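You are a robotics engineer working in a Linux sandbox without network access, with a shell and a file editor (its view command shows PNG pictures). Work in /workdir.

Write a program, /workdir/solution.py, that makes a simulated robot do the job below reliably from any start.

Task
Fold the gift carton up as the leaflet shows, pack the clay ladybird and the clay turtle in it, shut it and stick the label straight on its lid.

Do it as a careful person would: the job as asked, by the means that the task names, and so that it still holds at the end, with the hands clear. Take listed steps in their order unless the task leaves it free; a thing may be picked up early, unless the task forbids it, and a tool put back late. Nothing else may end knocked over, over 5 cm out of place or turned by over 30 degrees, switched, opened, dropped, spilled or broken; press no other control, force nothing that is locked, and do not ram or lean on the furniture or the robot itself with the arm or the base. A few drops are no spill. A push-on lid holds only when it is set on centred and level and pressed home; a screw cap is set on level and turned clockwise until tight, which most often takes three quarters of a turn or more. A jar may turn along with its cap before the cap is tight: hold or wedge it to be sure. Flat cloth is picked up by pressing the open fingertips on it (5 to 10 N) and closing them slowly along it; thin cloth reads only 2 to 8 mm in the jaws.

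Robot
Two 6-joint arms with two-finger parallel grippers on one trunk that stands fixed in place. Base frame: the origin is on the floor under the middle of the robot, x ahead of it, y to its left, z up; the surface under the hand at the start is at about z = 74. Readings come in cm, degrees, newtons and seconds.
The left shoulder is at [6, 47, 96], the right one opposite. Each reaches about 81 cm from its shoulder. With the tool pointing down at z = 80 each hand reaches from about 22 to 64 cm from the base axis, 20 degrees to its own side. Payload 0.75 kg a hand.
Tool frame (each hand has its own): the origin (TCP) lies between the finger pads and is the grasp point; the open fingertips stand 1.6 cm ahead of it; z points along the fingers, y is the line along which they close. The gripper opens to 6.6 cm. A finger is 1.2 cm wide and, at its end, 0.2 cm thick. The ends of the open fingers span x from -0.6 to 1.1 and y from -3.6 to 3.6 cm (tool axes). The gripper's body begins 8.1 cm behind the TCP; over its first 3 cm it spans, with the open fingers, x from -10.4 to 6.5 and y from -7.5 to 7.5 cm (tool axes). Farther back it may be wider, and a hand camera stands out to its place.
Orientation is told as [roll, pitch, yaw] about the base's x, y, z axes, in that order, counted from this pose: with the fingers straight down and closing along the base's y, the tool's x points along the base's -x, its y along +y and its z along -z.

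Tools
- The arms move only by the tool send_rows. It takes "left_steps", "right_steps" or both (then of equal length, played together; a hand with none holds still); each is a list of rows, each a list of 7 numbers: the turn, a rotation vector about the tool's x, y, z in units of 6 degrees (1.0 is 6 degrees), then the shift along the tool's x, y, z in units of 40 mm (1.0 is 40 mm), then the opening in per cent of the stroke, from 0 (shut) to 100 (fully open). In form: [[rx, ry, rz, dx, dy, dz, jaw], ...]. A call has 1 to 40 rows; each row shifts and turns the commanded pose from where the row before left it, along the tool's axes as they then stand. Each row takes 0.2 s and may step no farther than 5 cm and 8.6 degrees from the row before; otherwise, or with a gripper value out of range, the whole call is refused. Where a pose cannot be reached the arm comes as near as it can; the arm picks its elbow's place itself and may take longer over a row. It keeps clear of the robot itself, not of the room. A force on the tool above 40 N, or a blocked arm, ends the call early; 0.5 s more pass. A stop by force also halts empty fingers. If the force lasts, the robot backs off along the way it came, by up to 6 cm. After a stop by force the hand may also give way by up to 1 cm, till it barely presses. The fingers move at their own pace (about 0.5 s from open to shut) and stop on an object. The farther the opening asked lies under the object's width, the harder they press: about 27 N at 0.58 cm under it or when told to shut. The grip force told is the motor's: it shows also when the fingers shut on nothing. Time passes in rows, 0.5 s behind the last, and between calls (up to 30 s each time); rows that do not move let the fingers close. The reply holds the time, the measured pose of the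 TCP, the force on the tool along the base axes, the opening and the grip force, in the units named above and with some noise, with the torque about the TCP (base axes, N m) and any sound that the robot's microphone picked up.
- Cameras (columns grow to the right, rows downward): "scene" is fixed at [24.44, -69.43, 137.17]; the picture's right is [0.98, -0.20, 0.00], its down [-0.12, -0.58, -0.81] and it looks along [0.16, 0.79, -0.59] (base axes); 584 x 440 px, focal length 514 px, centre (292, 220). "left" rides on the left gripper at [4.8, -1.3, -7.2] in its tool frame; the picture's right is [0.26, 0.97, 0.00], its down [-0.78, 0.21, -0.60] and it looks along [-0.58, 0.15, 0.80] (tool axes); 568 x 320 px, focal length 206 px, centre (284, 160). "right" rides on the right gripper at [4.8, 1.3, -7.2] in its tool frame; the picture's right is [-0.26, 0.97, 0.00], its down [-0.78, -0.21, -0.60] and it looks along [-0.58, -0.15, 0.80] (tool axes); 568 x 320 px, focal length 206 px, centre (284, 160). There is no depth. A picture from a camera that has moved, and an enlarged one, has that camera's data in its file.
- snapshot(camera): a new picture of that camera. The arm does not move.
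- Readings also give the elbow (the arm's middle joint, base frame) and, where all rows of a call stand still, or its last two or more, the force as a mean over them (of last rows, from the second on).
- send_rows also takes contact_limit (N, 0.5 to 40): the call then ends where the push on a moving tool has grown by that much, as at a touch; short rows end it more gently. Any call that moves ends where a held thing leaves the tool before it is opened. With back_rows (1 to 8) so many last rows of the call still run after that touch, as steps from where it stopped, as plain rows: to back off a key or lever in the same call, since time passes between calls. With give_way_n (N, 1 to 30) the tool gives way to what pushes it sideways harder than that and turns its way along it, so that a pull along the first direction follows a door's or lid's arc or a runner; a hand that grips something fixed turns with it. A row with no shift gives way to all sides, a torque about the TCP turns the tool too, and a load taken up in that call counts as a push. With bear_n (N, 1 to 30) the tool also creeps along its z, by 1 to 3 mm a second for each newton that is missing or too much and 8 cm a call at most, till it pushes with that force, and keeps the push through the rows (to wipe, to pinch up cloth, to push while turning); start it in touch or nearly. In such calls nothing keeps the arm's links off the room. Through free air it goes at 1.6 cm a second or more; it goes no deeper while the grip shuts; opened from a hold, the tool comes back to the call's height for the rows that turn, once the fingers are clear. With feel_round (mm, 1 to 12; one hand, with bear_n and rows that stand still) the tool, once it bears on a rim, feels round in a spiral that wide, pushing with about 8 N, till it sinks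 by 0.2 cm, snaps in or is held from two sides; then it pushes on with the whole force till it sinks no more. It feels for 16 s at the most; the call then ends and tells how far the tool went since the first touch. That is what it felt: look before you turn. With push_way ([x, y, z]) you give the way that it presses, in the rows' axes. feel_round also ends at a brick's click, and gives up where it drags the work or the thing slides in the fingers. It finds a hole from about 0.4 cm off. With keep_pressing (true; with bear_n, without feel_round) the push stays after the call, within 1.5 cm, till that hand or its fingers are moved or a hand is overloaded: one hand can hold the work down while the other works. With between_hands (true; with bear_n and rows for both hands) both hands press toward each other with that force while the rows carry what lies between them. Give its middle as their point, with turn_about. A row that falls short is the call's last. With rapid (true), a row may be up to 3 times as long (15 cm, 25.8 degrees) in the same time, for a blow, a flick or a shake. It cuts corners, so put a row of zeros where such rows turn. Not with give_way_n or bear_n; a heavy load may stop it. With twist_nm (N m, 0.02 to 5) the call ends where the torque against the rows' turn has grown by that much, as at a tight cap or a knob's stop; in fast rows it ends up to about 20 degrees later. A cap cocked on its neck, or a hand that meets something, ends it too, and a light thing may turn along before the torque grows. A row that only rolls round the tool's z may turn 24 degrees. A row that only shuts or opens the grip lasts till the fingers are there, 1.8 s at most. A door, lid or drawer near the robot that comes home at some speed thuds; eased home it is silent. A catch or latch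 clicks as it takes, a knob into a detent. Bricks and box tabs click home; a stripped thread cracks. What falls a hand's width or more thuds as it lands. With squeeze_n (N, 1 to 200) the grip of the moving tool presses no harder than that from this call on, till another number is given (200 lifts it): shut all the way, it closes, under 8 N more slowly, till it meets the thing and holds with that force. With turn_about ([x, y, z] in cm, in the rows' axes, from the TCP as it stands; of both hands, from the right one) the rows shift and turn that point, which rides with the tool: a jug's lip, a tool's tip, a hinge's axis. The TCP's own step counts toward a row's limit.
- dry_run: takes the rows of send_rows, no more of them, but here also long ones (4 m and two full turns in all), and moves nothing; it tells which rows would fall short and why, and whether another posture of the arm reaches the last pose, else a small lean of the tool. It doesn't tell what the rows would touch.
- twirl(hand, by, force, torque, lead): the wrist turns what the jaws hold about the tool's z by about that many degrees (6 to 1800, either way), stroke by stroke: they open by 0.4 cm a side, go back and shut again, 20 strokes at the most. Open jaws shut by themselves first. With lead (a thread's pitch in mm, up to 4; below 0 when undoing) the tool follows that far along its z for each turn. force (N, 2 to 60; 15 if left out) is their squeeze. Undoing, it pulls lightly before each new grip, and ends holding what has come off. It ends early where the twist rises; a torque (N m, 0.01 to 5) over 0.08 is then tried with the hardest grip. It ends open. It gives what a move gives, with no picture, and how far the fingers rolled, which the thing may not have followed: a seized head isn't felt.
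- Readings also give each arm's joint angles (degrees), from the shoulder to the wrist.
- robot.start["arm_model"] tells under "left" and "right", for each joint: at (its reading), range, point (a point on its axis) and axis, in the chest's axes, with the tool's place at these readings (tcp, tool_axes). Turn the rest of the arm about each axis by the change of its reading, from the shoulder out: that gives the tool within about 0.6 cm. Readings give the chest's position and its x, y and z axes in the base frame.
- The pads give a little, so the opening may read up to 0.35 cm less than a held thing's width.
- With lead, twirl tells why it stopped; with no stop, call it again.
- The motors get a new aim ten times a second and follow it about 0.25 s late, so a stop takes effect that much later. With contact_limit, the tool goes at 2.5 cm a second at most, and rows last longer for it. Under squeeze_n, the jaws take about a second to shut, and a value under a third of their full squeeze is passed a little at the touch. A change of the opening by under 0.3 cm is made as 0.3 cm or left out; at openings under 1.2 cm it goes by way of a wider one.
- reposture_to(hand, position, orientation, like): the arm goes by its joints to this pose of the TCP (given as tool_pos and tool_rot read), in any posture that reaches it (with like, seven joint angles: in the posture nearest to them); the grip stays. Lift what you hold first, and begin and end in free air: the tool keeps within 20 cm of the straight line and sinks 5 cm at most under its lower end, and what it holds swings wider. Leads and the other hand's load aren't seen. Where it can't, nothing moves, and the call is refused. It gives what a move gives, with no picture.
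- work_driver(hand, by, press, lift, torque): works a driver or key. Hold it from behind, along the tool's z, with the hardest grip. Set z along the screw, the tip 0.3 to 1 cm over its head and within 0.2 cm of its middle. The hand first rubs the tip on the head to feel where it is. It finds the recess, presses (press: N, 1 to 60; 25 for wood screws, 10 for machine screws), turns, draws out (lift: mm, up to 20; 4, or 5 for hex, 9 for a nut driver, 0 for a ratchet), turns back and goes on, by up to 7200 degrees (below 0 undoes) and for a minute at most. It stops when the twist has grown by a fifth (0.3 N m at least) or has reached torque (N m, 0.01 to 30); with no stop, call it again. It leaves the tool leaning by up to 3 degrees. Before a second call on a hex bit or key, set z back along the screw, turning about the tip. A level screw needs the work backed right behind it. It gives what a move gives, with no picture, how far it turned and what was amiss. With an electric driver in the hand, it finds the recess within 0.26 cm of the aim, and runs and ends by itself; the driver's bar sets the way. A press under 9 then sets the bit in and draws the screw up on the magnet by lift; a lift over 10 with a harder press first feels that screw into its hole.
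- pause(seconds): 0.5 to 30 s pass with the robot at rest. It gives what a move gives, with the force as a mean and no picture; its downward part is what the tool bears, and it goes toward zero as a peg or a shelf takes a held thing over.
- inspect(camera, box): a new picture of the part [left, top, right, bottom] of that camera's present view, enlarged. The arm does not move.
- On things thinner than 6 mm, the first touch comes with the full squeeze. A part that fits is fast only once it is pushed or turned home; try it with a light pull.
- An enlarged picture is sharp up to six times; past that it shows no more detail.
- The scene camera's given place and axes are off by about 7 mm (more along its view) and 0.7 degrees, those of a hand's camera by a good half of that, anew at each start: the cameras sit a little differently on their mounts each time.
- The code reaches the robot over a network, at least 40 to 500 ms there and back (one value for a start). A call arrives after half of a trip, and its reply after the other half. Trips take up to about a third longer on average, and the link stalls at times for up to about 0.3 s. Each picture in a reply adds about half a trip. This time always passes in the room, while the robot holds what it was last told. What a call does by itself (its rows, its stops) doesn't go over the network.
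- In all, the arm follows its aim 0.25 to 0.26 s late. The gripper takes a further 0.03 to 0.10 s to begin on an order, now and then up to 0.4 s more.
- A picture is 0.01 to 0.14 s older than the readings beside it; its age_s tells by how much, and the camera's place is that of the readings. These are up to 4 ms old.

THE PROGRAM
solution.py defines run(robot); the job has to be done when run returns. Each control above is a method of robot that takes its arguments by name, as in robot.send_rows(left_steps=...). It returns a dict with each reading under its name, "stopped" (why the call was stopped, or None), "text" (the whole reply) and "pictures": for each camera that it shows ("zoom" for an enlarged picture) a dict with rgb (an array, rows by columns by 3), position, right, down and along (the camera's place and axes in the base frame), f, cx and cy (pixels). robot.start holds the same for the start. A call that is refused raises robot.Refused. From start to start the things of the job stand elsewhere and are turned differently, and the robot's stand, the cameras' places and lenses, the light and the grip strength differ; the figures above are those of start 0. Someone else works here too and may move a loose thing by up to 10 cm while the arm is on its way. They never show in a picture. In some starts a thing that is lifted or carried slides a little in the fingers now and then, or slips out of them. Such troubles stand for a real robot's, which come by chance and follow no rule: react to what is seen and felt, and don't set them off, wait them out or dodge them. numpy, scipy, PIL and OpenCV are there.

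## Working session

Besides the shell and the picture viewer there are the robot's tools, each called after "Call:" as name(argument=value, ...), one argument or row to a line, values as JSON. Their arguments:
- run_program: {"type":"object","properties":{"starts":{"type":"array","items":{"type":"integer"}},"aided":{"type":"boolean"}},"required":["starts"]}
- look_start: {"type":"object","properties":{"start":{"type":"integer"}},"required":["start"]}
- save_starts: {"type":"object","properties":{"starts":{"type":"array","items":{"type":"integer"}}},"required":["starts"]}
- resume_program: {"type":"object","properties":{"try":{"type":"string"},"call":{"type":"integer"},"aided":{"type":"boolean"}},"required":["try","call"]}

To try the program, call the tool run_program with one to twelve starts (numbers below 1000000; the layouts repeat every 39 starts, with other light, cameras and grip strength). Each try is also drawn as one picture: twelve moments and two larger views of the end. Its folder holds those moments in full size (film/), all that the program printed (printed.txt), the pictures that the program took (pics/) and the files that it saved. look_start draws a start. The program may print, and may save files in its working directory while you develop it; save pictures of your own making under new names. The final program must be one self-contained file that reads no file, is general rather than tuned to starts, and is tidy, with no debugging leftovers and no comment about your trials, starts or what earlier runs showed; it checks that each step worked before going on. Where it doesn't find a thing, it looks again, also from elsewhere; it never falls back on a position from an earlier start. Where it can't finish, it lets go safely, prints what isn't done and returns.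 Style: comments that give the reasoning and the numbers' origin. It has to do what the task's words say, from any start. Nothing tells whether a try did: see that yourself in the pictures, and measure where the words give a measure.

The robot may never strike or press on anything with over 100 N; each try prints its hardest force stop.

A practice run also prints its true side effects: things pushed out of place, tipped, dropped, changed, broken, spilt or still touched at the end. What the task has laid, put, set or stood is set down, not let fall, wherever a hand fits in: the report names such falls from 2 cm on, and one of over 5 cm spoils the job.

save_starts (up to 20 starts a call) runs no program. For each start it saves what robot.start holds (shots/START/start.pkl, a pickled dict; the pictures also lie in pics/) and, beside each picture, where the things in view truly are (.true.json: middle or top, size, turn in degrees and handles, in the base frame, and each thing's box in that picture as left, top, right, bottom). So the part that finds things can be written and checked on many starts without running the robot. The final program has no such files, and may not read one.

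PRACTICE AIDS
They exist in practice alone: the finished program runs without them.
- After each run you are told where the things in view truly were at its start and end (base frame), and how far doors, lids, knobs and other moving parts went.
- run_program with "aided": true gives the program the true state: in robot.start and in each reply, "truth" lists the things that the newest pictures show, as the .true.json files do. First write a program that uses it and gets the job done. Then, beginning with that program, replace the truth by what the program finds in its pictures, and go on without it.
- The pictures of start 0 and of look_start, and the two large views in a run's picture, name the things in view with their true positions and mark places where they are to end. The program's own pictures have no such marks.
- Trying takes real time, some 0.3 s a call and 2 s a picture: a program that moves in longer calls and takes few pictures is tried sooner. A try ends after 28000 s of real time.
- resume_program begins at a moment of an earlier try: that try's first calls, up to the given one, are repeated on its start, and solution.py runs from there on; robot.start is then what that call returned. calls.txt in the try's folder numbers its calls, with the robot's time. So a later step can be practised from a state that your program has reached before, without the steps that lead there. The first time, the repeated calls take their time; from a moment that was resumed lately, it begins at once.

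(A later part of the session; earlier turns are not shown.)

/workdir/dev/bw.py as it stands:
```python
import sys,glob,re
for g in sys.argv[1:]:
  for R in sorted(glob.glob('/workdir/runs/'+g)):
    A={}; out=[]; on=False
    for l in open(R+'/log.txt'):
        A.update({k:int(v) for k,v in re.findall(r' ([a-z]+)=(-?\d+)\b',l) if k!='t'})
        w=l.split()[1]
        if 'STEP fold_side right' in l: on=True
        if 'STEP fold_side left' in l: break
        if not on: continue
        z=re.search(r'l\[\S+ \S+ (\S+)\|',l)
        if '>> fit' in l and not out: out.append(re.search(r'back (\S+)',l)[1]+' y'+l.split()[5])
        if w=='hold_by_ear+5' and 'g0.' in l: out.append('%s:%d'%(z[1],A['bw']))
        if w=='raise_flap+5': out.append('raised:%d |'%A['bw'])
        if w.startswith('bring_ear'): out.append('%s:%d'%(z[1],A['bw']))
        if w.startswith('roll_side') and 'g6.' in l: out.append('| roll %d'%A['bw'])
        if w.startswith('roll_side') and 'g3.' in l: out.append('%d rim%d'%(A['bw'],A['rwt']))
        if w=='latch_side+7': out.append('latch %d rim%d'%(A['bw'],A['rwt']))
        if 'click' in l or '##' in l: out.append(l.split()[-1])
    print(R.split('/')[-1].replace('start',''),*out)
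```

```bash
cd /workdir && cmp solution.py runs/073_start78/solution.py && echo same && diff -r src bak/073 | head -120; python3 dev/bw.py '078*'
```

```text
same
diff -r src/dbg.py bak/073/dbg.py
47c47
<         ch={k:v for k,v in A.items() if abs(v-s.last.get(k,0))>(0.6 if k=="bw" else 1.5)}; s.last.update(ch)
---
>         ch={k:v for k,v in A.items() if abs(v-s.last.get(k,0))>1.5}; s.last.update(ch)
diff -r src/fold.py bak/073/fold.py
248,250c248,249
< # A side's rim only folds, and its tab gets into the slot, while front and back wall stand at 80 to
< # 91 degrees: lower, the ears' corners are in its way, and higher, the wall's own edge is. The front
< # wall stands so by itself; the back wall, with the lid, is held.
---
> # A side's rim only gets over the ears, and its tab into the slot, while front and back wall stand
> # within 9 degrees of upright. The front wall does by itself; the back wall, with the lid, is held.
346,358d344
< def bring_ear_to(bench, level, push):
<     """The joints' friction holds the hand off its height, so its push is changed till it is there, by the arm's
<     stiffness of some 20 N a cm. With half of that push taken off again, the same friction keeps it there."""
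<     hands = bench.hands
<     for _ in range(7):
<         miss = hands.pose("left").p[2] - level
<         if abs(miss) < 0.08:
<             break
<         push = np.clip(push + np.clip(20 * miss, -4, 3), -12, 16)
<         hands.move({"left": ear_grip(bench.carton, push=push)}, hold=1)
<     hands.move({"left": ear_grip(bench.carton, push=push / 2)})
< 
< 
361c347
<     hands, carton, push = bench.hands, bench.carton, 4
---
>     hands, carton = bench.hands, bench.carton
365,366d350
<     # The ear sinks by 0.05 cm for each degree that its wall comes up; the pictures read the wanted 86 as 87.
<     level = hands.pose("left").p[2] - 0.05 * (87 - carton.angles["back"])
367a352
>     # The push adds some 3 degrees; past 90, the flap would rub on the lid and fold at the wrong crease.
369c354
<     held, under = [ear_grip(carton), ear_grip(carton, push=push)], partial(under_flap, carton, "right")
---
>     held, under = [ear_grip(carton), ear_grip(carton, push=9)], partial(under_flap, carton, "right")
371,379c356,362
<         hands.move({"left": held}, speed=4)
<     else:
<         hands.swing({"right": under(0, 0, 52, 22.5, 6)})
<         hands.move({"left": ear_grip(tipped), "right": under(0, 0, 52, 22.5, 0.5)}, speed=4)
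<         hands.move({"right": under(0, 0, 52, 19, 0.5)}, speed=4)
<         hands.move({"left": held, "right": under(10, 10, 52, 18.8, -1)}, speed=4)
<         require(hands.pose("left").gap > ONE_CARD, "the carton slipped out")
<         raise_flap(bench, "right")
<     bring_ear_to(bench, level, push)
---
>         return hands.move({"left": held}, speed=4)
>     hands.swing({"right": under(0, 0, 52, 22.5, 6)})
>     hands.move({"left": ear_grip(tipped), "right": under(0, 0, 52, 22.5, 0.5)}, speed=4)
>     hands.move({"right": under(0, 0, 52, 19, 0.5)}, speed=4)
>     hands.move({"left": held, "right": under(10, 10, 52, 18.8, -1)}, speed=4)
>     require(hands.pose("left").gap > ONE_CARD, "the carton slipped out")
>     raise_flap(bench, "right")
Only in src: old
078_27 80/78 y13.3 3.2:78 raised:84 | 2.9:84 | roll 84 84 rim92 latch 84 rim78 click
078_30 81/79 y0.4 3.3:79 raised:82 | 3.2:82 3.2:81 3.1:82 3.0:85 3.0:85 | roll 85 85 rim94 latch 85 rim75 click
078_4 82/79 y14.3 3.2:79 raised:83 | 2.9:84 2.9:86 | roll 86 86 rim92 latch 86 rim79 click
078_52 80/78 y13.8 3.3:78 raised:82 | 2.9:86 2.8:86 | roll 86 86 rim93 latch 87 rim76 click
078_57 80/78 y0.9 3.2:78 raised:82 | 3.1:82 2.9:85 2.9:85 | roll 85 85 rim93 latch 85 rim78 home 2.7:87 3.0:85 82 rim78 click latch 88 rim80 one one one one
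078_58 81/79 y0.2 3.2:79 raised:82 | 3.1:82 3.1:83 3.0:85 3.0:85 | roll 85 85 rim94 latch 85 rim80 click
078_63 80/78 y7.4 3.3:79 raised:82 | 3.1:82 2.9:86 3.0:86 | roll 86 86 rim94 latch 86 rim78 click
078_72 80/78 y1.5 3.2:79 raised:82 | 3.1:82 3.0:82 2.9:85 2.9:85 | roll 85 85 rim92 latch 85 rim80 click
078_98 80/79 y13.9 3.3:79 raised:84 | 3.0:84 | roll 84 85 rim92 latch 85 rim76 click
```

```bash
cd /workdir && wc -l src/*.py && grep -n "^def \|^class " src/fold.py
```

```text
    15 src/air.py
   139 src/animals.py
   157 src/bench.py
    85 src/carton.py
   439 src/core.py
   122 src/dbg.py
    94 src/dry.py
     8 src/ed.py
     3 src/env.py
   184 src/eyes.py
   421 src/fold.py
    74 src/geo.py
   300 src/lid.py
   273 src/see.py
  2314 total
13:def wall_grip(carton, wall, gap=0.0, out=0.0):
23:def floor_holder(bench, z=0.4, push=(0, 0, 0)):
31:def at_ear_edge(carton, angle, push=0.0, out=0.0, lift=0.0, x=7.8):
37:def get_under_ear(bench):
63:def pry_up_back_wall(bench):
94:def take_back_wall(bench):
103:def slipped(grip, slip):
110:def see_hanging(bench, front):
130:def overfold_walls(bench):
180:def fold_walls(bench):
198:def fold_ear(bench, hand, wall):
222:def crease_flat(bench, hand):
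229:def fold_ears(bench, hand):
253:def ear_grip(carton, gap=0.0, out=0.0, push=0.0):
260:def flap(carton, hand, angle, curl):
266:def under_flap(carton, hand, angle, curl, lean, r, off):
272:def raise_flap(bench, hand):
281:def steep(hand, lean):
285:def side_clamp(carton, hand, gap=0.0, z=1.7, push=0.0, lean=2.0):
291:def roll_side(bench, hand):
326:def press_rim(bench, hand):
335:def latch_side(bench, hand):
346:def bring_ear_to(bench, level, push):
359:def hold_by_ear(bench):
382:def hold_by_side(bench):
400:def fold_side(bench, hand):
```

```bash
cd /workdir && sed -n 195,421p src/fold.py; cat dev/bw.py dev/seg.sh
```

```text
# Step 3: the ears
# ---------------------------------------------------------------------------------------------

def fold_ear(bench, hand, wall):
    """One finger sweeps the ear round; the other comes behind the wall, and they pinch the two nearly flat."""
    hands, carton = bench.hands, bench.carton
    s, d, ear = SIDE[hand], PANELS[wall].out[0], f"{hand} {wall} ear"

    def at(angle, gap=0.0, off=-0.2, out=0.0):
        point = carton.folded({ear: angle}).spot(ear, d * 7.2, s * 11, off) + out * vec(0, 0.55 * s, 0.9)
        # Rolled at first, so that the tip and not the finger's flank meets the leaning ear, and turned off the stand.
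        roll, turn = np.interp(angle, (30, 90), (25, 0)), np.interp(angle, (0, 55), (10 * (d < 0), 0))
        return finger(carton.frame, point, aim(-(90 + turn) * s, 55, d * s * roll), gap, (-d, 0, 0))

    def pinch(gap, y, off=-0.15):
        return finger(carton.frame, carton.spot(wall, d * 7.2, s * y, off), aim(-90 * s, 55), gap, (d, 0, 0))

    hands.swing({hand: at(0, off=-2.3, out=5).shifted(3 * UP)}, cocked=[hand])
    hands.settle({hand: at(0, off=-2.3, out=3)})
    hands.move({hand: [at(0, off=-2.3), at(30, off=-0.5), at(55, 0.5, 0), at(75, 3, 0), at(90, 5.5)]}, speed=5)
    hands.move({hand: [at(110, 5.5), at(130, 5), pinch(2.8, 5.8), pinch(0.9, 5.6)]}, speed=3.5)
    bench.fold({ear: 98 if crease_flat(bench, hand) else 20})
    # The wall is let go after the ear, and slowly: its crease's friction then keeps it 6 degrees more upright.
    hands.move({hand: [pinch(3.1, 5.8, 0), pinch(3.3, 7.3, 0.2)]}, speed=4)
    hands.move({hand: [pinch(4, 7.4, -0.3), pinch(4.9, 7.5, -1.1), at(95, 5, -0.4), at(95, 5, -0.4, 6)]}, speed=5)


def crease_flat(bench, hand):
    """Pinches a fold for some seconds; tells whether the jaws had both of its sides."""
    doubled = bench.hands.jaws(hand, 0, squeeze=15) > 0.42
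    bench.hands.call("pause", seconds=3)
    return doubled


def fold_ears(bench, hand):
    def is_in(wall):
        return bench.carton.angles[f"{hand} {wall} ear"] > 90

    bench.survey(WALLS)
    if astray(bench):
        drag(bench, 0.4, bench.place, WALLS)
    bench.press_floor(OTHER[hand], 0, 1.5 * SIDE[hand])
    bench.glance(hand)
    for wall in 2 * WALLS:
        if not is_in(wall):
            fold_ear(bench, hand, wall)
    bench.back_off()
    require(all(map(is_in, WALLS)), "an ear is not in")


# ---------------------------------------------------------------------------------------------
# Steps 4 and 5: the side walls
#
# A side's rim only folds, and its tab gets into the slot, while front and back wall stand at 80 to
# 91 degrees: lower, the ears' corners are in its way, and higher, the wall's own edge is. The front
# wall stands so by itself; the back wall, with the lid, is held.
# ---------------------------------------------------------------------------------------------

def ear_grip(carton, gap=0.0, out=0.0, push=0.0):
    """The left hand on its back ear: pushing that down sets the wall upright. The lean clears the lid."""
    lean = carton.angles["back"] - 53
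    return carton.frame.pose(carton.spot("left back ear", 7.6, 10.9) + out * UP,
                             tool((-sin(lean), 0, cos(lean)), (-1, 0, 0)), gap, -push * UP)


def flap(carton, hand, angle, curl):
    """The side flap raised and curled over; of its two upper creases the rim's gives first."""
    rim = min(max(curl - 10, curl / 2), 82)
    return carton.folded({hand + " outer": angle, hand + " rim": rim, hand + " inner": curl - rim})


def under_flap(carton, hand, angle, curl, lean, r, off):
    s = SIDE[hand]
    return finger(carton.frame, flap(carton, hand, angle, curl).spot(hand + " inner", -2.4, s * r, off),
                  rot_y(angle / 8 - 12) @ aim(-82 * s, lean, 90 * s), 4, (0, s, 0))


def raise_flap(bench, hand):
    """With a finger under it, the flap goes up to 85 degrees; it then stays at about 37."""
    up = (30, 15, 50, 18.6, -0.3), (60, 15, 48, 18.4, -0.2), (85, 15, 46, 18.4, -0.2)
    away = (60, 0, 45, 18.4, -0.2), (40, 0, 48, 18.8, -0.5), (40, 0, 48, 23, -0.5), (45, 0, 45, 25, 0)
    bench.hands.move({hand: [under_flap(bench.carton, hand, *numbers) for numbers in up]}, speed=5)
    bench.hands.move({hand: [under_flap(bench.carton, hand, *numbers) for numbers in away]})
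    bench.fold({hand + " outer": 37})


def steep(hand, lean):
    return rot_y(-13) @ aim(-90 * SIDE[hand], lean, -90 * SIDE[hand])


def side_clamp(carton, hand, gap=0.0, z=1.7, push=0.0, lean=2.0):
    """Low on the double wall: pinched higher up, the tab digs into the floor short of its slot."""
    R = steep(hand, lean)
    return carton.frame.pose(vec(-0.5, 7.97 * SIDE[hand], 1.7) + (1.7 - z) * R[:, 2], R, gap, -push * UP)


def roll_side(bench, hand):
    """One finger pushes the flap up and rolls it over the ears, the other backs the wall; they end in a pinch."""
    hands, carton, s = bench.hands, bench.carton, SIDE[hand]

    def at(angle, curl, r, gap, lean, off=-0.25):
        return finger(carton.frame, flap(carton, hand, angle, curl).spot(hand + " inner", -0.8, s * r, off),
                      steep(hand, lean), gap, (0, -s, 0))

    def pinch(gap, z, lean):
        return finger(carton.frame, (-0.5, s * 8.55, z), steep(hand, lean), gap, (0, s, 0))

    def behind(angle, off=0.0):
        point = carton.folded({hand + " outer": angle}).spot(hand + " outer", -0.5, s * 13.6, -0.25)
        return finger(carton.frame, point + vec(0, s * off, 0), steep(hand, 14), 4.6, (0, s, 0))

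    if carton.angles[hand + " inner"] < 40:
        hands.swing({hand: at(40, 0, 24, 0, 18, 0)})
        hands.move({hand: [at(35, 0, 22.5, 0, 18, -2), at(37, 0, 20, 0, 18, -2), at(50, 10, 19.3, 0, 18, -1.2),
                           at(70, 14, 19, 0, 18, -0.5), at(92, 20, 19, 0, 18), at(92, 45, 19, 2, 18),
                           at(90, 70, 19, 5, 15), at(90, 90, 19.2, 6.3, 12)]}, speed=5)
    else:  # a side that has sprung open is still curled, so the open jaws come down over it
        start = min(carton.angles[hand + " outer"], 88)
        hands.swing({hand: behind(start, 1).shifted(7 * UP)})
        hands.move({hand: [behind(start, 1), behind(start), behind((start + 90) / 2), behind(93),
                           pinch(4.6, 4.4, 12)]}, speed=4)
    bench.fold({hand + " outer": 50, hand + " rim": 37, hand + " inner": 65})
    hands.move({hand: [pinch(5.2, 4, 10), pinch(4.5, 2.9, 8), pinch(3.5, 1.9, 4)]}, speed=4)
    # The tab has to ride over the floor: jaws that shut on their way up lift it, on their way down they would jam it.
    for _ in range(3):
        hands.move({hand: [pinch(3, 1, 2)] * 3 + [pinch(2.4, 1.1, 2), pinch(1.5, 1.4, 4), pinch(0.9, 1.6, 5)]}, speed=4)
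        if hands.jaws(hand, 0) < 1.4:
            break
    require(0.6 < hands.pose(hand).gap < 1.4, f"the {hand} side did not roll over")


def press_rim(bench, hand):
    def on(z, push=0.0):
        s = SIDE[hand]
        return bench.carton.frame.pose((-1.5, 7.8 * s, z), rot_y(-13) @ aim(-90 * s, 4, -65 * s), 0, -push * UP)

    bench.hands.settle({hand: on(8.5)}, within=0.15)
    bench.hands.move({hand: [on(6.4), on(6.3, 20), on(6.3, 20), on(6.3, 20), on(6.4), on(9)]}, speed=3)


def latch_side(bench, hand):
    """As the jaws ease, the fresh crease's spring sets the tab into its slot; a press on the rim clicks it home."""
    hands, carton = bench.hands, bench.carton
    hands.move({hand: side_clamp(carton, hand, z=1.5)})
    hands.jaws(hand, 0, squeeze=3)
    hands.move({hand: side_clamp(carton, hand, z=0.6)}, speed=2)
    hands.jaws(hand, 2)
    hands.move({hand: [side_clamp(carton, hand, 4, z=4), side_clamp(carton, hand, 4, z=8.6)]})
    press_rim(bench, hand)


def bring_ear_to(bench, level, push):
    """The joints' friction holds the hand off its height, so its push is changed till it is there, by the arm's
    stiffness of some 20 N a cm. With half of that push taken off again, the same friction keeps it there."""
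    hands = bench.hands
    for _ in range(7):
        miss = hands.pose("left").p[2] - level
        if abs(miss) < 0.08:
            break
        push = np.clip(push + np.clip(20 * miss, -4, 3), -12, 16)
        hands.move({"left": ear_grip(bench.carton, push=push)}, hold=1)
    hands.move({"left": ear_grip(bench.carton, push=push / 2)})


def hold_by_ear(bench):
    """The left hand holds the carton for the right flap. Tipped back, it lets a finger get under the flap."""
    hands, carton, push = bench.hands, bench.carton, 4
    hands.swing({"left": ear_grip(carton, STROKE, 7)})
    bench.glance("left")
    bench.take_hold("left", partial(ear_grip, carton))
    # The ear sinks by 0.05 cm for each degree that its wall comes up; the pictures read the wanted 86 as 87.
    level = hands.pose("left").p[2] - 0.05 * (87 - carton.angles["back"])
    tipped = carton.moved(*carton.frame.numbers[:3], 16).folded({"left back ear": 85, "back": 70})
    carton = bench.fold({"left back ear": 85, "back": 84})
    held, under = [ear_grip(carton), ear_grip(carton, push=push)], partial(under_flap, carton, "right")
    if carton.angles["right outer"] > 25:
        hands.move({"left": held}, speed=4)
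    else:
        hands.swing({"right": under(0, 0, 52, 22.5, 6)})
        hands.move({"left": ear_grip(tipped), "right": under(0, 0, 52, 22.5, 0.5)}, speed=4)
        hands.move({"right": under(0, 0, 52, 19, 0.5)}, speed=4)
        hands.move({"left": held, "right": under(10, 10, 52, 18.8, -1)}, speed=4)
        require(hands.pose("left").gap > ONE_CARD, "the carton slipped out")
        raise_flap(bench, "right")
    bring_ear_to(bench, level, push)


def hold_by_side(bench):
    """The right hand holds the carton for the left flap, and lifts it to let a finger get under that."""
    hands, carton = bench.hands, bench.carton
    clamp, under = partial(side_clamp, carton, "right"), partial(under_flap, carton, "left")
    hands.swing({"right": clamp(STROKE, 11)})
    bench.glance("left")
    bench.take_hold("right", lambda gap, out: clamp(gap, 1.7 + 1.3 * out), 0.5)
    if carton.angles["left outer"] > 25:
        return hands.move({"right": clamp(push=10)})
    lifted = carton.moved(*carton.frame.numbers[:3], 0, 4.5)
    hands.swing({"left": under(0, 0, 52, 23, 7)})
    hands.move({"right": side_clamp(lifted, "right", lean=4), "left": under(0, 0, 52, 23, 2.2)}, speed=5)
    hands.move({"left": under(0, 0, 52, 19, 2.2)}, speed=4)
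    hands.move({"right": [clamp(), clamp(push=10)], "left": under(15, 10, 52, 18.8, -1)}, speed=4)
    require(hands.pose("right").gap > 0.5, "the carton slipped out")
    raise_flap(bench, "left")


def fold_side(bench, hand):
    hands, outer, rim, inner = bench.hands, hand + " outer", hand + " rim", hand + " inner"
    square = dict.fromkeys(WALLS + [outer, rim, inner, hand + " front ear", hand + " back ear"], 90)

    def look():
        loose = WALLS * (hand == "right") + [outer] + [inner] * (bench.carton.angles[rim] > 0)
        bench.survey(loose)
        return (drag(bench, 0.4, bench.place, loose) if astray(bench) else bench.carton).angles

    def clicked():  # each tab clicks once as it goes home, the right one first
        return hands.clicks > (hand == "left")

    if look()[outer] < 75 or not clicked():
        (hold_by_ear if hand == "right" else hold_by_side)(bench)
        roll_side(bench, hand)
        latch_side(bench, hand)
    if clicked():
        bench.fold(square)
    bench.back_off()
    # A side that is not latched falls back to 50 degrees.
    require(look()[outer] > 75 and clicked(), f"the {hand} side's tab did not click home")
    bench.fold(square)
import sys,glob,re
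for g in sys.argv[1:]:
  for R in sorted(glob.glob('/workdir/runs/'+g)):
    A={}; out=[]; on=False
    for l in open(R+'/log.txt'):
        A.update({k:int(v) for k,v in re.findall(r' ([a-z]+)=(-?\d+)\b',l) if k!='t'})
        w=l.split()[1]
        if 'STEP fold_side right' in l: on=True
        if 'STEP fold_side left' in l: break
        if not on: continue
        z=re.search(r'l\[\S+ \S+ (\S+)\|',l)
        if '>> fit' in l and not out: out.append(re.search(r'back (\S+)',l)[1]+' y'+l.split()[5])
        if w=='hold_by_ear+5' and 'g0.' in l: out.append('%s:%d'%(z[1],A['bw']))
        if w=='raise_flap+5': out.append('raised:%d |'%A['bw'])
        if w.startswith('bring_ear'): out.append('%s:%d'%(z[1],A['bw']))
        if w.startswith('roll_side') and 'g6.' in l: out.append('| roll %d'%A['bw'])
        if w.startswith('roll_side') and 'g3.' in l: out.append('%d rim%d'%(A['bw'],A['rwt']))
        if w=='latch_side+7': out.append('latch %d rim%d'%(A['bw'],A['rwt']))
        if 'click' in l or '##' in l: out.append(l.split()[-1])
    print(R.split('/')[-1].replace('start',''),*out)
#!/bin/bash
# seg.sh run_start from to : log lines between call numbers
awk -v a=$2 -v b=$3 '$1>=a && $1<=b' /workdir/runs/$1/log.txt | sed 's/-0\.0\([] |]\)/0\1/g; s/\([[ |]\)0\.0\([] |]\)/\10\2/g; s/\([[ |-]\)0\.\([0-9]\)/\1.\2/g' | grep -vE "^[0-9]+ survey\+[0-9]+ [^=C]*$" | cut -c1-${W:-200}
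```

```bash
cd /workdir && python3 dev/bw.py '072*'; python3 dev/bw.py '065*'; python3 dev/bw.py '076*'; cat src/core.py
```

```text
072_34 82/79 y3.1 3.0:80 raised:81 | | roll 81 83 rim90 latch 83 rim75 click
072_35 81/79 y0.3 3.3:79 raised:82 | | roll 82 84 rim92 latch 84 rim78 click
072_36 81/79 y0.4 3.2:79 raised:81 | | roll 81 83 rim91 latch 83 rim76 click
072_37 81/78 y-0.1 3.3:79 raised:83 | | roll 84 84 rim93 latch 84 rim79 click
072_38 81/79 y9.4 3.3:80 raised:82 | | roll 82 84 rim92 latch 84 rim80 click
072_40 81/78 y11.7 3.3:79 raised:86 | | roll 88 88 rim92 latch 88 rim79 click
072_48 82/80 y7.9 3.3:80 raised:84 | | roll 86 86 rim94 latch 86 rim78 click
072_50 80/78 y0.2 3.2:79 raised:82 | | roll 83 83 rim92 latch 83 rim79 click
072_52 76/74 y13.8 3.4:74 raised:88 | | roll 90 90 rim93 latch 90 rim76 click
072_56 81/79 y13.9 3.4:79 raised:88 | | roll 88 88 rim93 latch 90 rim77 click
072_57 80/78 y0.3 3.3:79 raised:87 | | roll 89 89 rim94 latch 89 rim77 click
072_59 80/78 y13.8 3.3:78 raised:87 | | roll 89 89 rim93 latch 89 rim77 click
065_41 82/80 y0.8 3.1:80 raised:82 | | roll 82 85 rim90 latch 85 rim76 click
065_47 80/78 y7.7 3.2:79 raised:82 | | roll 82 84 rim88 latch 84 rim74 click
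065_58 80/78 y0.2 3.3:79 raised:81 | | roll 81 81 rim83 latch 81 rim72 click
065_60 80/78 y10.5 3.3:78 raised:82 | | roll 84 84 rim86 latch 86 rim75 click
065_62 81/79 y0.3 3.2:80 raised:83 | | roll 83 84 rim86 latch 84 rim75 click
065_63 81/79 y7.3 3.2:79 raised:82 | | roll 82 82 rim86 latch 82 rim72 click
065_65 80/78 y6.7 3.2:78 raised:85 | | roll 85 85 rim91 latch 85 rim77 click
065_67 81/79 y6.3 3.1:79 raised:84 | | roll 84 84 rim92 latch 86 rim77 click
065_71 80/79 y0.9 3.3:79 raised:82 | | roll 82 84 rim92 latch 84 rim78 click
065_72 80/78 y2.2 3.2:78 raised:80 | | roll 80 80 rim86 latch 80 rim74 click
076_98 77/76 y14.0 3.2:76 raised:88 | | roll 90 90 rim90 latch 90 rim74 click
"""Folds the gift carton as its leaflet shows, packs the two clay animals, shuts the lid and sticks the label on.

The arms are soft and their readings are off by degrees, while the folds need a millimetre or two. So both arms are
first calibrated on the flat blank. From then on every pose comes from a model of the carton as stiff panels on
creases, which is matched to the hand cameras' pictures before and after each step.
"""
import re
from contextlib import suppress
from functools import partial

import cv2
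import numpy as np
from scipy import ndimage
from scipy.optimize import least_squares
from scipy.spatial.transform import Rotation

# Lengths are in cm and angles in degrees throughout.
HANDS = ("left", "right")
SIDE = {"left": 1.0, "right": -1.0}
OTHER = {"left": "right", "right": "left"}


class Failed(Exception):
    """A step did not work and there is no safe way to go on with it."""


class Upset(Exception):
    """A move was stopped or a thing left the fingers; the step is worth another try after a fresh look."""


def vec(*numbers):
    return np.array(numbers, float)


def unit(v):
    return v / np.linalg.norm(v)


def cos(angle):
    return np.cos(np.radians(angle))


def sin(angle):
    return np.sin(np.radians(angle))


def atan2(y, x):
    return np.degrees(np.arctan2(y, x))


def acos(value):
    return np.degrees(np.arccos(np.clip(value, -1, 1)))


def rot_x(a):
    return np.array([[1, 0, 0], [0, cos(a), -sin(a)], [0, sin(a), cos(a)]])


def rot_y(a):
    return np.array([[cos(a), 0, sin(a)], [0, 1, 0], [-sin(a), 0, cos(a)]])


def rot_z(a):
    return np.array([[cos(a), -sin(a), 0], [sin(a), cos(a), 0], [0, 0, 1]])


def rot_vec(v):
    return Rotation.from_rotvec(v, degrees=True).as_matrix()


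def turn_of(R):
    return Rotation.from_matrix(R).as_rotvec(degrees=True)


UP = vec(0, 0, 1)

# ---------------------------------------------------------------------------------------------
# The arms
# ---------------------------------------------------------------------------------------------

FINGERS_DOWN = np.diag([-1.0, 1.0, -1.0])
# Link lengths as robot.start["arm_model"] gives them.
UPPER_ARM = vec(5.955, 0, 30.0)
FOREARM = 30.0
WRIST_TO_TCP = 19.97
# The middle of the fingers' 1 cm wide end in the tool frame. All poses below are poses of this point.
TIP = vec(0.3, 0, 1.6)
# The joints' ranges, less what their commands may lead by.
LOWEST, HIGHEST = vec(-170, -100, 15, -168, -102, -170), vec(170, 68.5, 174, 168, 123, 170)
STROKE = 6.6
ROW_TIME = 0.2
# How far each joint stays behind its command through friction, as its readings show in free air; at shoulder
# and elbow it grows with each cm of the lever that the arm's weight has, and so does their sag.
DEAD_BAND = vec(0.11, 0.14, 0.20, 0.18, 0.18, 0.20)
DEAD_BAND_PER_CM = vec(0, 0.017, 0.007, 0, 0, 0)
SAG_PER_CM = vec(0, 0.028, 0.014, 0, 0, 0)
# The joints' stiffness in N m per radian. The waist and the rolling joints are by far the softest, so a plain
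# command into a thing makes the fingers skid sideways; a push is therefore worked out joint by joint.
STIFFNESS = vec(43, 265, 227, 10, 37, 10)


def aim(heading, lean, roll=0.0):
    """Fingers leaning from straight down towards a heading; at roll 0 the jaws close level."""
    return rot_z(heading) @ rot_y(-lean) @ rot_z(roll) @ FINGERS_DOWN


class Pose:
    """Where the fingertips are, how the tool is turned, how far the jaws are open, and the push (N) they give."""

    def __init__(self, p, R, gap=0.0, push=(0, 0, 0)):
        self.p, self.R, self.gap, self.push = np.array(p, float), R, gap, np.array(push, float)

    def shifted(self, by):
        return Pose(self.p + by, self.R, self.gap)

    def opened(self, gap):
        return Pose(self.p, self.R, gap)

    def towards(self, other, part):
        return Pose(self.p + part * (other.p - self.p), self.R @ rot_vec(part * turn_of(self.R.T @ other.R)),
                    self.gap + part * (other.gap - self.gap), self.push + part * (other.push - self.push))

    def least_rows_to(self, other):
        """A row may go 5 cm and 8.6 degrees."""
        return 1 + int(max(np.linalg.norm(other.p - self.p) / 4.8, np.linalg.norm(turn_of(self.R.T @ other.R)) / 8.4))

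    def rows_to(self, other, speed):
        """Rows for an even pace; a sideways newton winds the command up by about 1 cm and 2 degrees. The jaws are
        a row or two out of step with the arm, so they go slowly, or a single fingertip would leave its line."""
        push = np.linalg.norm((other.push - self.push) * vec(1, 1, 0.25))
        return int(np.ceil(max(np.linalg.norm(other.p - self.p) / (speed * ROW_TIME),
                               (np.linalg.norm(turn_of(self.R.T @ other.R)) + 2.5 * push) / 6.0,
                               abs(other.gap - self.gap) / 0.5, 1) - 0.05))


class Arm:
    """One arm: its kinematics, the errors of its readings, and the command that it was last given."""

    def __init__(self, name, start):
        self.name = name
        self.shoulder = vec(*start["chest position"]) + vec(*start["arm_model"][name]["point"][1])
        p, R = self.tcp_read(start)
        camera = Camera(start["pictures"][name])
        self.mount = R.T @ (camera.p - p), R.T @ camera.R
        # Joint zeros (6), shift and turn of the camera's mount (6), shift and turn of the shoulder (6).
        self.errors = np.zeros(18)
        self.command = Pose(p, R, STROKE)
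        self.joints = self.joints_read(start)
        self.gap = STROKE
        self.push = np.zeros(3)
        self.sense = np.zeros(6)
        # For each joint: how much of the usual friction and sag it has, and a steady miss; and their covariance.
        self.habits = np.tile(vec(1, 1, 0), (6, 1))
        self.doubts = np.tile(np.diag(vec(0.25, 0.3, 0.12) ** 2), (6, 1, 1))
        self.lead = np.zeros(6)
        self.rest = None  # while the hand carries a thing: a pose in which that stands on the board
        self.balance = np.ones(3, np.float32)  # undoes the camera's colour cast

    def tcp_read(self, reply):
        turn = Rotation.from_euler("xyz", reply[self.name + "_tool_rot"], degrees=True).as_matrix()
        return vec(*reply[self.name + "_tool_pos"]), turn @ FINGERS_DOWN

    def joints_read(self, reply):
        """Taken from the pose, which is read more finely than the joints are."""
        return self.inverse(*self.tcp_read(reply), reply[self.name + "_joint angles"][5] < 0)

    def forward(self, q):
        upper = rot_z(q[0]) @ rot_y(q[1])
        fore = upper @ rot_y(q[2])
        R = fore @ rot_z(q[3]) @ rot_y(q[4]) @ rot_z(q[5])
        return self.shoulder + upper @ UPPER_ARM + FOREARM * fore[:, 2] + WRIST_TO_TCP * R[:, 2], R

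    def wind_up(self, q, push):
        """How far each joint must be commanded past its place for the fingertips to give this push."""
        upper = rot_z(q[0]) @ rot_y(q[1])
        fore = upper @ rot_y(q[2])
        elbow = self.shoulder + upper @ UPPER_ARM
        wrist = elbow + FOREARM * fore[:, 2]
        p, R = self.forward(q)
        axes = np.array([UP, upper[:, 1], upper[:, 1], fore[:, 2], (fore @ rot_z(q[3]))[:, 1], R[:, 2]])
        levers = (p + R @ TIP - np.array([self.shoulder, self.shoulder, elbow, wrist, wrist, wrist])) / 100
        return np.degrees(np.cross(axes, levers) @ push / STIFFNESS)

    def inverse(self, p, R, cocked):
        """The elbow-up posture. The wrist bends down as at the start, or is cocked up for a hand that lies flat."""
        wrist = p - WRIST_TO_TCP * R[:, 2] - self.shoulder
        far, upper, crank = np.linalg.norm(wrist), np.linalg.norm(UPPER_ARM), atan2(UPPER_ARM[0], UPPER_ARM[2])
        waist = atan2(wrist[1], wrist[0])
        shoulder = acos(wrist[2] / far) - acos((upper ** 2 + far ** 2 - FOREARM ** 2) / (2 * upper * far)) - crank
        elbow = acos((far ** 2 - upper ** 2 - FOREARM ** 2) / (2 * upper * FOREARM)) + crank
        M = (rot_z(waist) @ rot_y(shoulder + elbow)).T @ R
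        s = -1 if cocked else 1
        # A roll just past half a turn is counted on the side from which each hand comes to it in this job.
        seam = {"left": 154, "right": 195}[self.name]
        roll = (atan2(s * M[2, 1], -s * M[2, 0]) + seam) % 360 - seam
        return vec(waist, shoulder, elbow, atan2(s * M[1, 2], s * M[0, 2]), s * acos(M[2, 2]), roll)

    def tcp_true(self, q, errors=None):
        e = self.errors if errors is None else errors
        p, R = self.forward(q + e[:6])
        tilt = rot_vec(e[15:])
        return self.shoulder + tilt @ (p - self.shoulder) + e[12:15], tilt @ R

    def pose_at(self, q, gap, push=(0, 0, 0)):
        p, R = self.tcp_true(q)
        return Pose(p + R @ TIP, R, gap, push)

    def joints_for(self, pose, cocked=None):
        """The joint readings at which the fingertips truly have this pose; the wrist stays as it is unless told."""
        cocked = self.joints[4] < 0 if cocked is None else cocked
        tilt = rot_vec(self.errors[15:])
        p = self.shoulder + tilt.T @ (pose.p - pose.R @ TIP - self.errors[12:15] - self.shoulder)
        return self.inverse(p, tilt.T @ pose.R, cocked) - self.errors[:6]

    def way_along(self, poses):
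        """A roll that runs out of its range waits at its end rather than jump to the other one."""
        joints = np.degrees(np.unwrap(np.radians([self.joints, *map(self.joints_for, poses)]), axis=0))
        return [(q, pose.gap, pose.push) for q, pose in zip(joints[1:], poses)]

    def joints_of_picture(self, camera):
        R = camera.R @ self.mount[1].T
        return self.inverse(camera.p - R @ self.mount[0], R, self.joints[4] < 0)

    def camera_at(self, q, errors=None):
        e = self.errors if errors is None else errors
        p, R = self.tcp_true(q, e)
        return p + R @ (self.mount[0] + e[6:9]), R @ rot_vec(e[9:12]) @ self.mount[1]

    def heading_to(self, p):
        return atan2(p[1] - self.shoulder[1], p[0] - self.shoulder[0])

    def reaches(self, pose, cocked=None):
        """Within the joints' ranges, and clear of the stretched elbow and the straight wrist."""
        q = self.joints_for(pose, cocked)
        return np.all((LOWEST < q) & (q < HIGHEST)) and q[2] > 25 and abs(q[4]) > 10

    def parked(self, end):
        """Joints with the arm drawn up and the wrist nearly straight, its rolls half way to those of the end."""
        rolls = (self.joints + end) / 2
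        return vec(-30 * SIDE[self.name], -10, 115, rolls[3], 14 * np.sign(self.joints[4]), rolls[5])

    @property
    def goal(self):
        return self.pose_at(self.joints, self.gap, self.push)

    def lag_terms(self):
        """For each joint, what friction, sag and a steady miss would each ask to be added to its command."""
        q = self.joints
        fore, hand = FOREARM * sin(q[1] + q[2]), WRIST_TO_TCP * (rot_z(-q[0]) @ self.forward(q)[1])[0, 2]
        levers = vec(0, (rot_y(q[1]) @ UPPER_ARM)[0] + 0.7 * fore + 0.2 * hand, fore + 0.3 * hand, 0, 0, 0)
        return np.c_[(DEAD_BAND + DEAD_BAND_PER_CM * abs(levers)) * self.sense, -SAG_PER_CM * levers, np.ones(6)]

    def forget_place(self):
        """The steady miss belongs to a posture; after a long way it is as unknown as at first."""
        self.habits[:, 2] = self.doubts[:, 2, :] = self.doubts[:, :, 2] = 0
        self.doubts += np.diag(vec(0.04, 0.03, 0.15) ** 2)

    def learn(self, reply):
        """At rest in free air: a Kalman step on the habits, where a joint's rest scatters by 0.12 degrees."""
        misses = np.clip(self.joints - self.joints_read(reply), -1.5, 1.5)
        for terms, needed, habit, doubt in zip(self.lag_terms(), self.lead + misses, self.habits, self.doubts):
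            gain = doubt @ terms / (terms @ doubt @ terms + 0.12 ** 2)
            habit += gain * (needed - terms @ habit)
            doubt -= 0.8 * np.outer(gain, terms @ doubt)
        return misses

    def command_for(self, q, gap, push):
        """Takes the next goal. Each joint is led by its dead band in the sense that it moves, and held up."""
        q = np.clip(q, LOWEST, HIGHEST)
        self.sense = np.clip(self.sense + (q - self.joints) / 0.08, -1, 1)
        self.joints, self.gap, self.push = q, gap, push
        self.lead = (self.lag_terms() * self.habits).sum(1)
        return Pose(*self.forward(np.clip(q + self.lead + self.wind_up(q, push), LOWEST - 1, HIGHEST + 1)), gap)

    def row_to(self, command):
        last, self.command = self.command, command
        row = [*(turn_of(last.R.T @ command.R) / 6), *(last.R.T @ (command.p - last.p) / 4),
               np.clip(100 * command.gap / STROKE, 0, 100)]
        return [float(number) for number in row]

    def stay(self, reply):
        """Gives up the goal and takes the place where the arm is instead."""
        self.joints, self.sense, self.push = self.joints_read(reply), np.zeros(6), np.zeros(3)


def stop_in(reply):
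    return reply["stopped"] or ("out of reach" if "out of reach" in reply["text"] else "")


class Hands:
    """Moves both arms in true coordinates and takes pictures whose camera places are corrected."""

    def __init__(self, robot):
        self.robot = robot
        self.reply = robot.start
        self.arms = {name: Arm(name, robot.start) for name in HANDS}
        self.clicks = 0

    def pin_commands(self):
        """Rows count from the last command, which is only roughly known at the start and after a stop."""
        for hand, arm in self.arms.items():
            held_up = arm.joints_read(self.reply) + (arm.lag_terms() * arm.habits)[:, 1:].sum(1)
            try:
                self.reposture(hand, held_up)
            except self.robot.Refused:
                arm.command = Pose(*arm.forward(held_up), arm.gap)

    def call(self, control, **arguments):
        reply = getattr(self.robot, control)(**arguments)
        if "left_tool_pos" in reply:
            self.reply = reply
        self.clicks += reply["text"].count("click")
        if stop_in(reply) and control != "reposture_to":
            self.pin_commands()
        return reply

    def goal(self, hand):
        return self.arms[hand].goal

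    def pose(self, hand):
        arm = self.arms[hand]
        return arm.pose_at(arm.joints_read(self.reply), self.reply[hand + "_finger_gap"])

    def lag(self, hand):
        """How far the fingertips are held off their goal: the arm is soft, so this is our sense of touch."""
        return self.pose(hand).p - self.goal(hand).p

    def play(self, ways, hold=0):
        """Plays lists of (joints, gap, push) for the hands together; a hand with no list keeps its goal."""
        count = max(len(way) for way in ways.values()) + hold
        ways = {hand: ways.get(hand, [(arm.joints, arm.gap, arm.push)]) for hand, arm in self.arms.items()}
        done, restarts = 0, 0
        while done < count:
            rows, marks = {hand: [] for hand in HANDS}, []
            while done < count and len(marks) < 34:
                commands = {hand: self.arms[hand].command_for(*way[min(done, len(way) - 1)])
                            for hand, way in ways.items()}
                parts = max(self.arms[hand].command.least_rows_to(commands[hand]) for hand in HANDS)
                for left in range(parts, 0, -1):
                    marks.append(done)
                    for hand, arm in self.arms.items():
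                        rows[hand].append(arm.row_to(arm.command.towards(commands[hand], 1 / left)))
                done += 1
            reply = self.call("send_rows", left_steps=rows["left"], right_steps=rows["right"])
            if not stop_in(reply):
                continue
            # Card that slides between the closing jaws, as it should in a pinch, is also told as lost.
            lost = re.search(r"row (\d+) \((left|right) hand\): the held thing left", reply["text"])
            if lost and not self.arms[lost[2]].rest and restarts < 4:
                done, restarts = marks[min(int(lost[1]), len(marks)) - 1], restarts + 1
                continue
            for arm in self.arms.values():
                arm.stay(reply)
            raise Upset(stop_in(reply))

    def move(self, paths, speed=8.0, hold=0):
        """Straight lines through the poses {hand: pose or list}; the hands pass their n-th poses together."""
        paths = {hand: path if isinstance(path, list) else [path] for hand, path in paths.items()}
        here = {hand: self.goal(hand) for hand in paths}
        lines = {hand: [] for hand in paths}
        for index in range(max(len(path) for path in paths.values())):
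            there = {hand: path[min(index, len(path) - 1)] for hand, path in paths.items()}
            count = max(here[hand].rows_to(there[hand], speed) for hand in paths)
            for hand in paths:
                lines[hand] += [here[hand].towards(there[hand], (k + 1) / count) for k in range(count)]
            here = there
        self.play({hand: self.arms[hand].way_along(line) for hand, line in lines.items()}, hold)

    def jaws(self, hand, gap, squeeze=200):
        """Opens or shuts one hand on the spot; returns the opening that it came to."""
        arm = self.arms[hand]
        arm.gap = arm.command.gap = gap
        self.call("send_rows", squeeze_n=squeeze, **{hand + "_steps": [arm.row_to(arm.command)] * 2})
        return self.reply[hand + "_finger_gap"]

    def turn_joints(self, ends, gaps, speed, hold=0):
        count = 1.0
        for hand, end in ends.items():
            arm = self.arms[hand]
            marks = [arm.forward(arm.joints + part * (end - arm.joints)) for part in np.linspace(0, 1, 13)]
            for (p, R), (next_p, next_R) in zip(marks, marks[1:]):
                count = max(count, 12 * np.linalg.norm(next_p - p) / (speed * ROW_TIME),
                            12 * np.linalg.norm(turn_of(R.T @ next_R)) / 6.2)
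        parts = np.linspace(0, 1, int(np.ceil(count)) + 1)[1:]
        ways = {}
        for hand, end in ends.items():
            q, gap = self.arms[hand].joints, self.arms[hand].gap
            ways[hand] = [(q + part * (end - q), gap + part * (gaps[hand] - gap), np.zeros(3)) for part in parts]
        self.play(ways, hold)

    def swing(self, poses, speed=20.0, cocked=()):
        """Through free air by the joints, so that a wrist never turns the short way into its end stop."""
        ends = {hand: self.arms[hand].joints_for(pose, hand in cocked) for hand, pose in poses.items()}
        gaps = {hand: pose.gap for hand, pose in poses.items()}
        # Rows cannot take a wrist through its straight posture; that is done high up, by a short reposture.
        flips = {hand: self.arms[hand].parked(end) for hand, end in ends.items()
                 if end[4] * self.arms[hand].joints[4] < 0}
        if flips:
            self.turn_joints(flips, gaps, speed)
        for hand, q in flips.items():
            self.arms[hand].joints = q * vec(1, 1, 1, 1, -1, 1)
            self.reposture(hand, self.arms[hand].joints)
        self.turn_joints(ends, gaps, speed, hold=3)
        for hand in poses:
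            self.arms[hand].forget_place()
            self.arms[hand].learn(self.reply)

    def reposture(self, hand, q):
        arm = self.arms[hand]
        p, R = arm.forward(q)
        mirror = -SIDE[hand]  # the left arm reads its waist and rolls the other way round
        like = [mirror * q[0], q[1], 0.0, q[2], mirror * q[3], q[4], mirror * q[5]]
        self.call("reposture_to", hand=hand, position=p.tolist(), like=[float(angle) for angle in like],
                  orientation=Rotation.from_matrix(R @ FINGERS_DOWN).as_euler("xyz", degrees=True).tolist())
        arm.command = Pose(p, R, arm.gap)

    def settle(self, poses, within=0.2):
        """A move in free air, then a nudge for each joint that misses, till the fingertips are on their goal."""
        self.move(poses, hold=2)
        for _ in range(3):
            off = [hand for hand in poses if np.linalg.norm(self.lag(hand)) > within]
            if not off:
                return
            for hand in off:
                arm = self.arms[hand]
                misses = arm.learn(self.reply)
                arm.sense = np.where(abs(misses) > 0.08, np.sign(misses), arm.sense)
            self.move({hand: self.goal(hand) for hand in off}, hold=1)

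    def look(self, name):
        camera = Camera(self.call("snapshot", camera=name)["pictures"][name])
        if name in self.arms:
            arm = self.arms[name]
            camera.joints = arm.joints_of_picture(camera)
            camera.p, camera.R = arm.camera_at(camera.joints)
            camera.rgb = camera.rgb * arm.balance
            camera.hidden = camera.mask(finger_hulls(self.pose(name)))
        return camera
```

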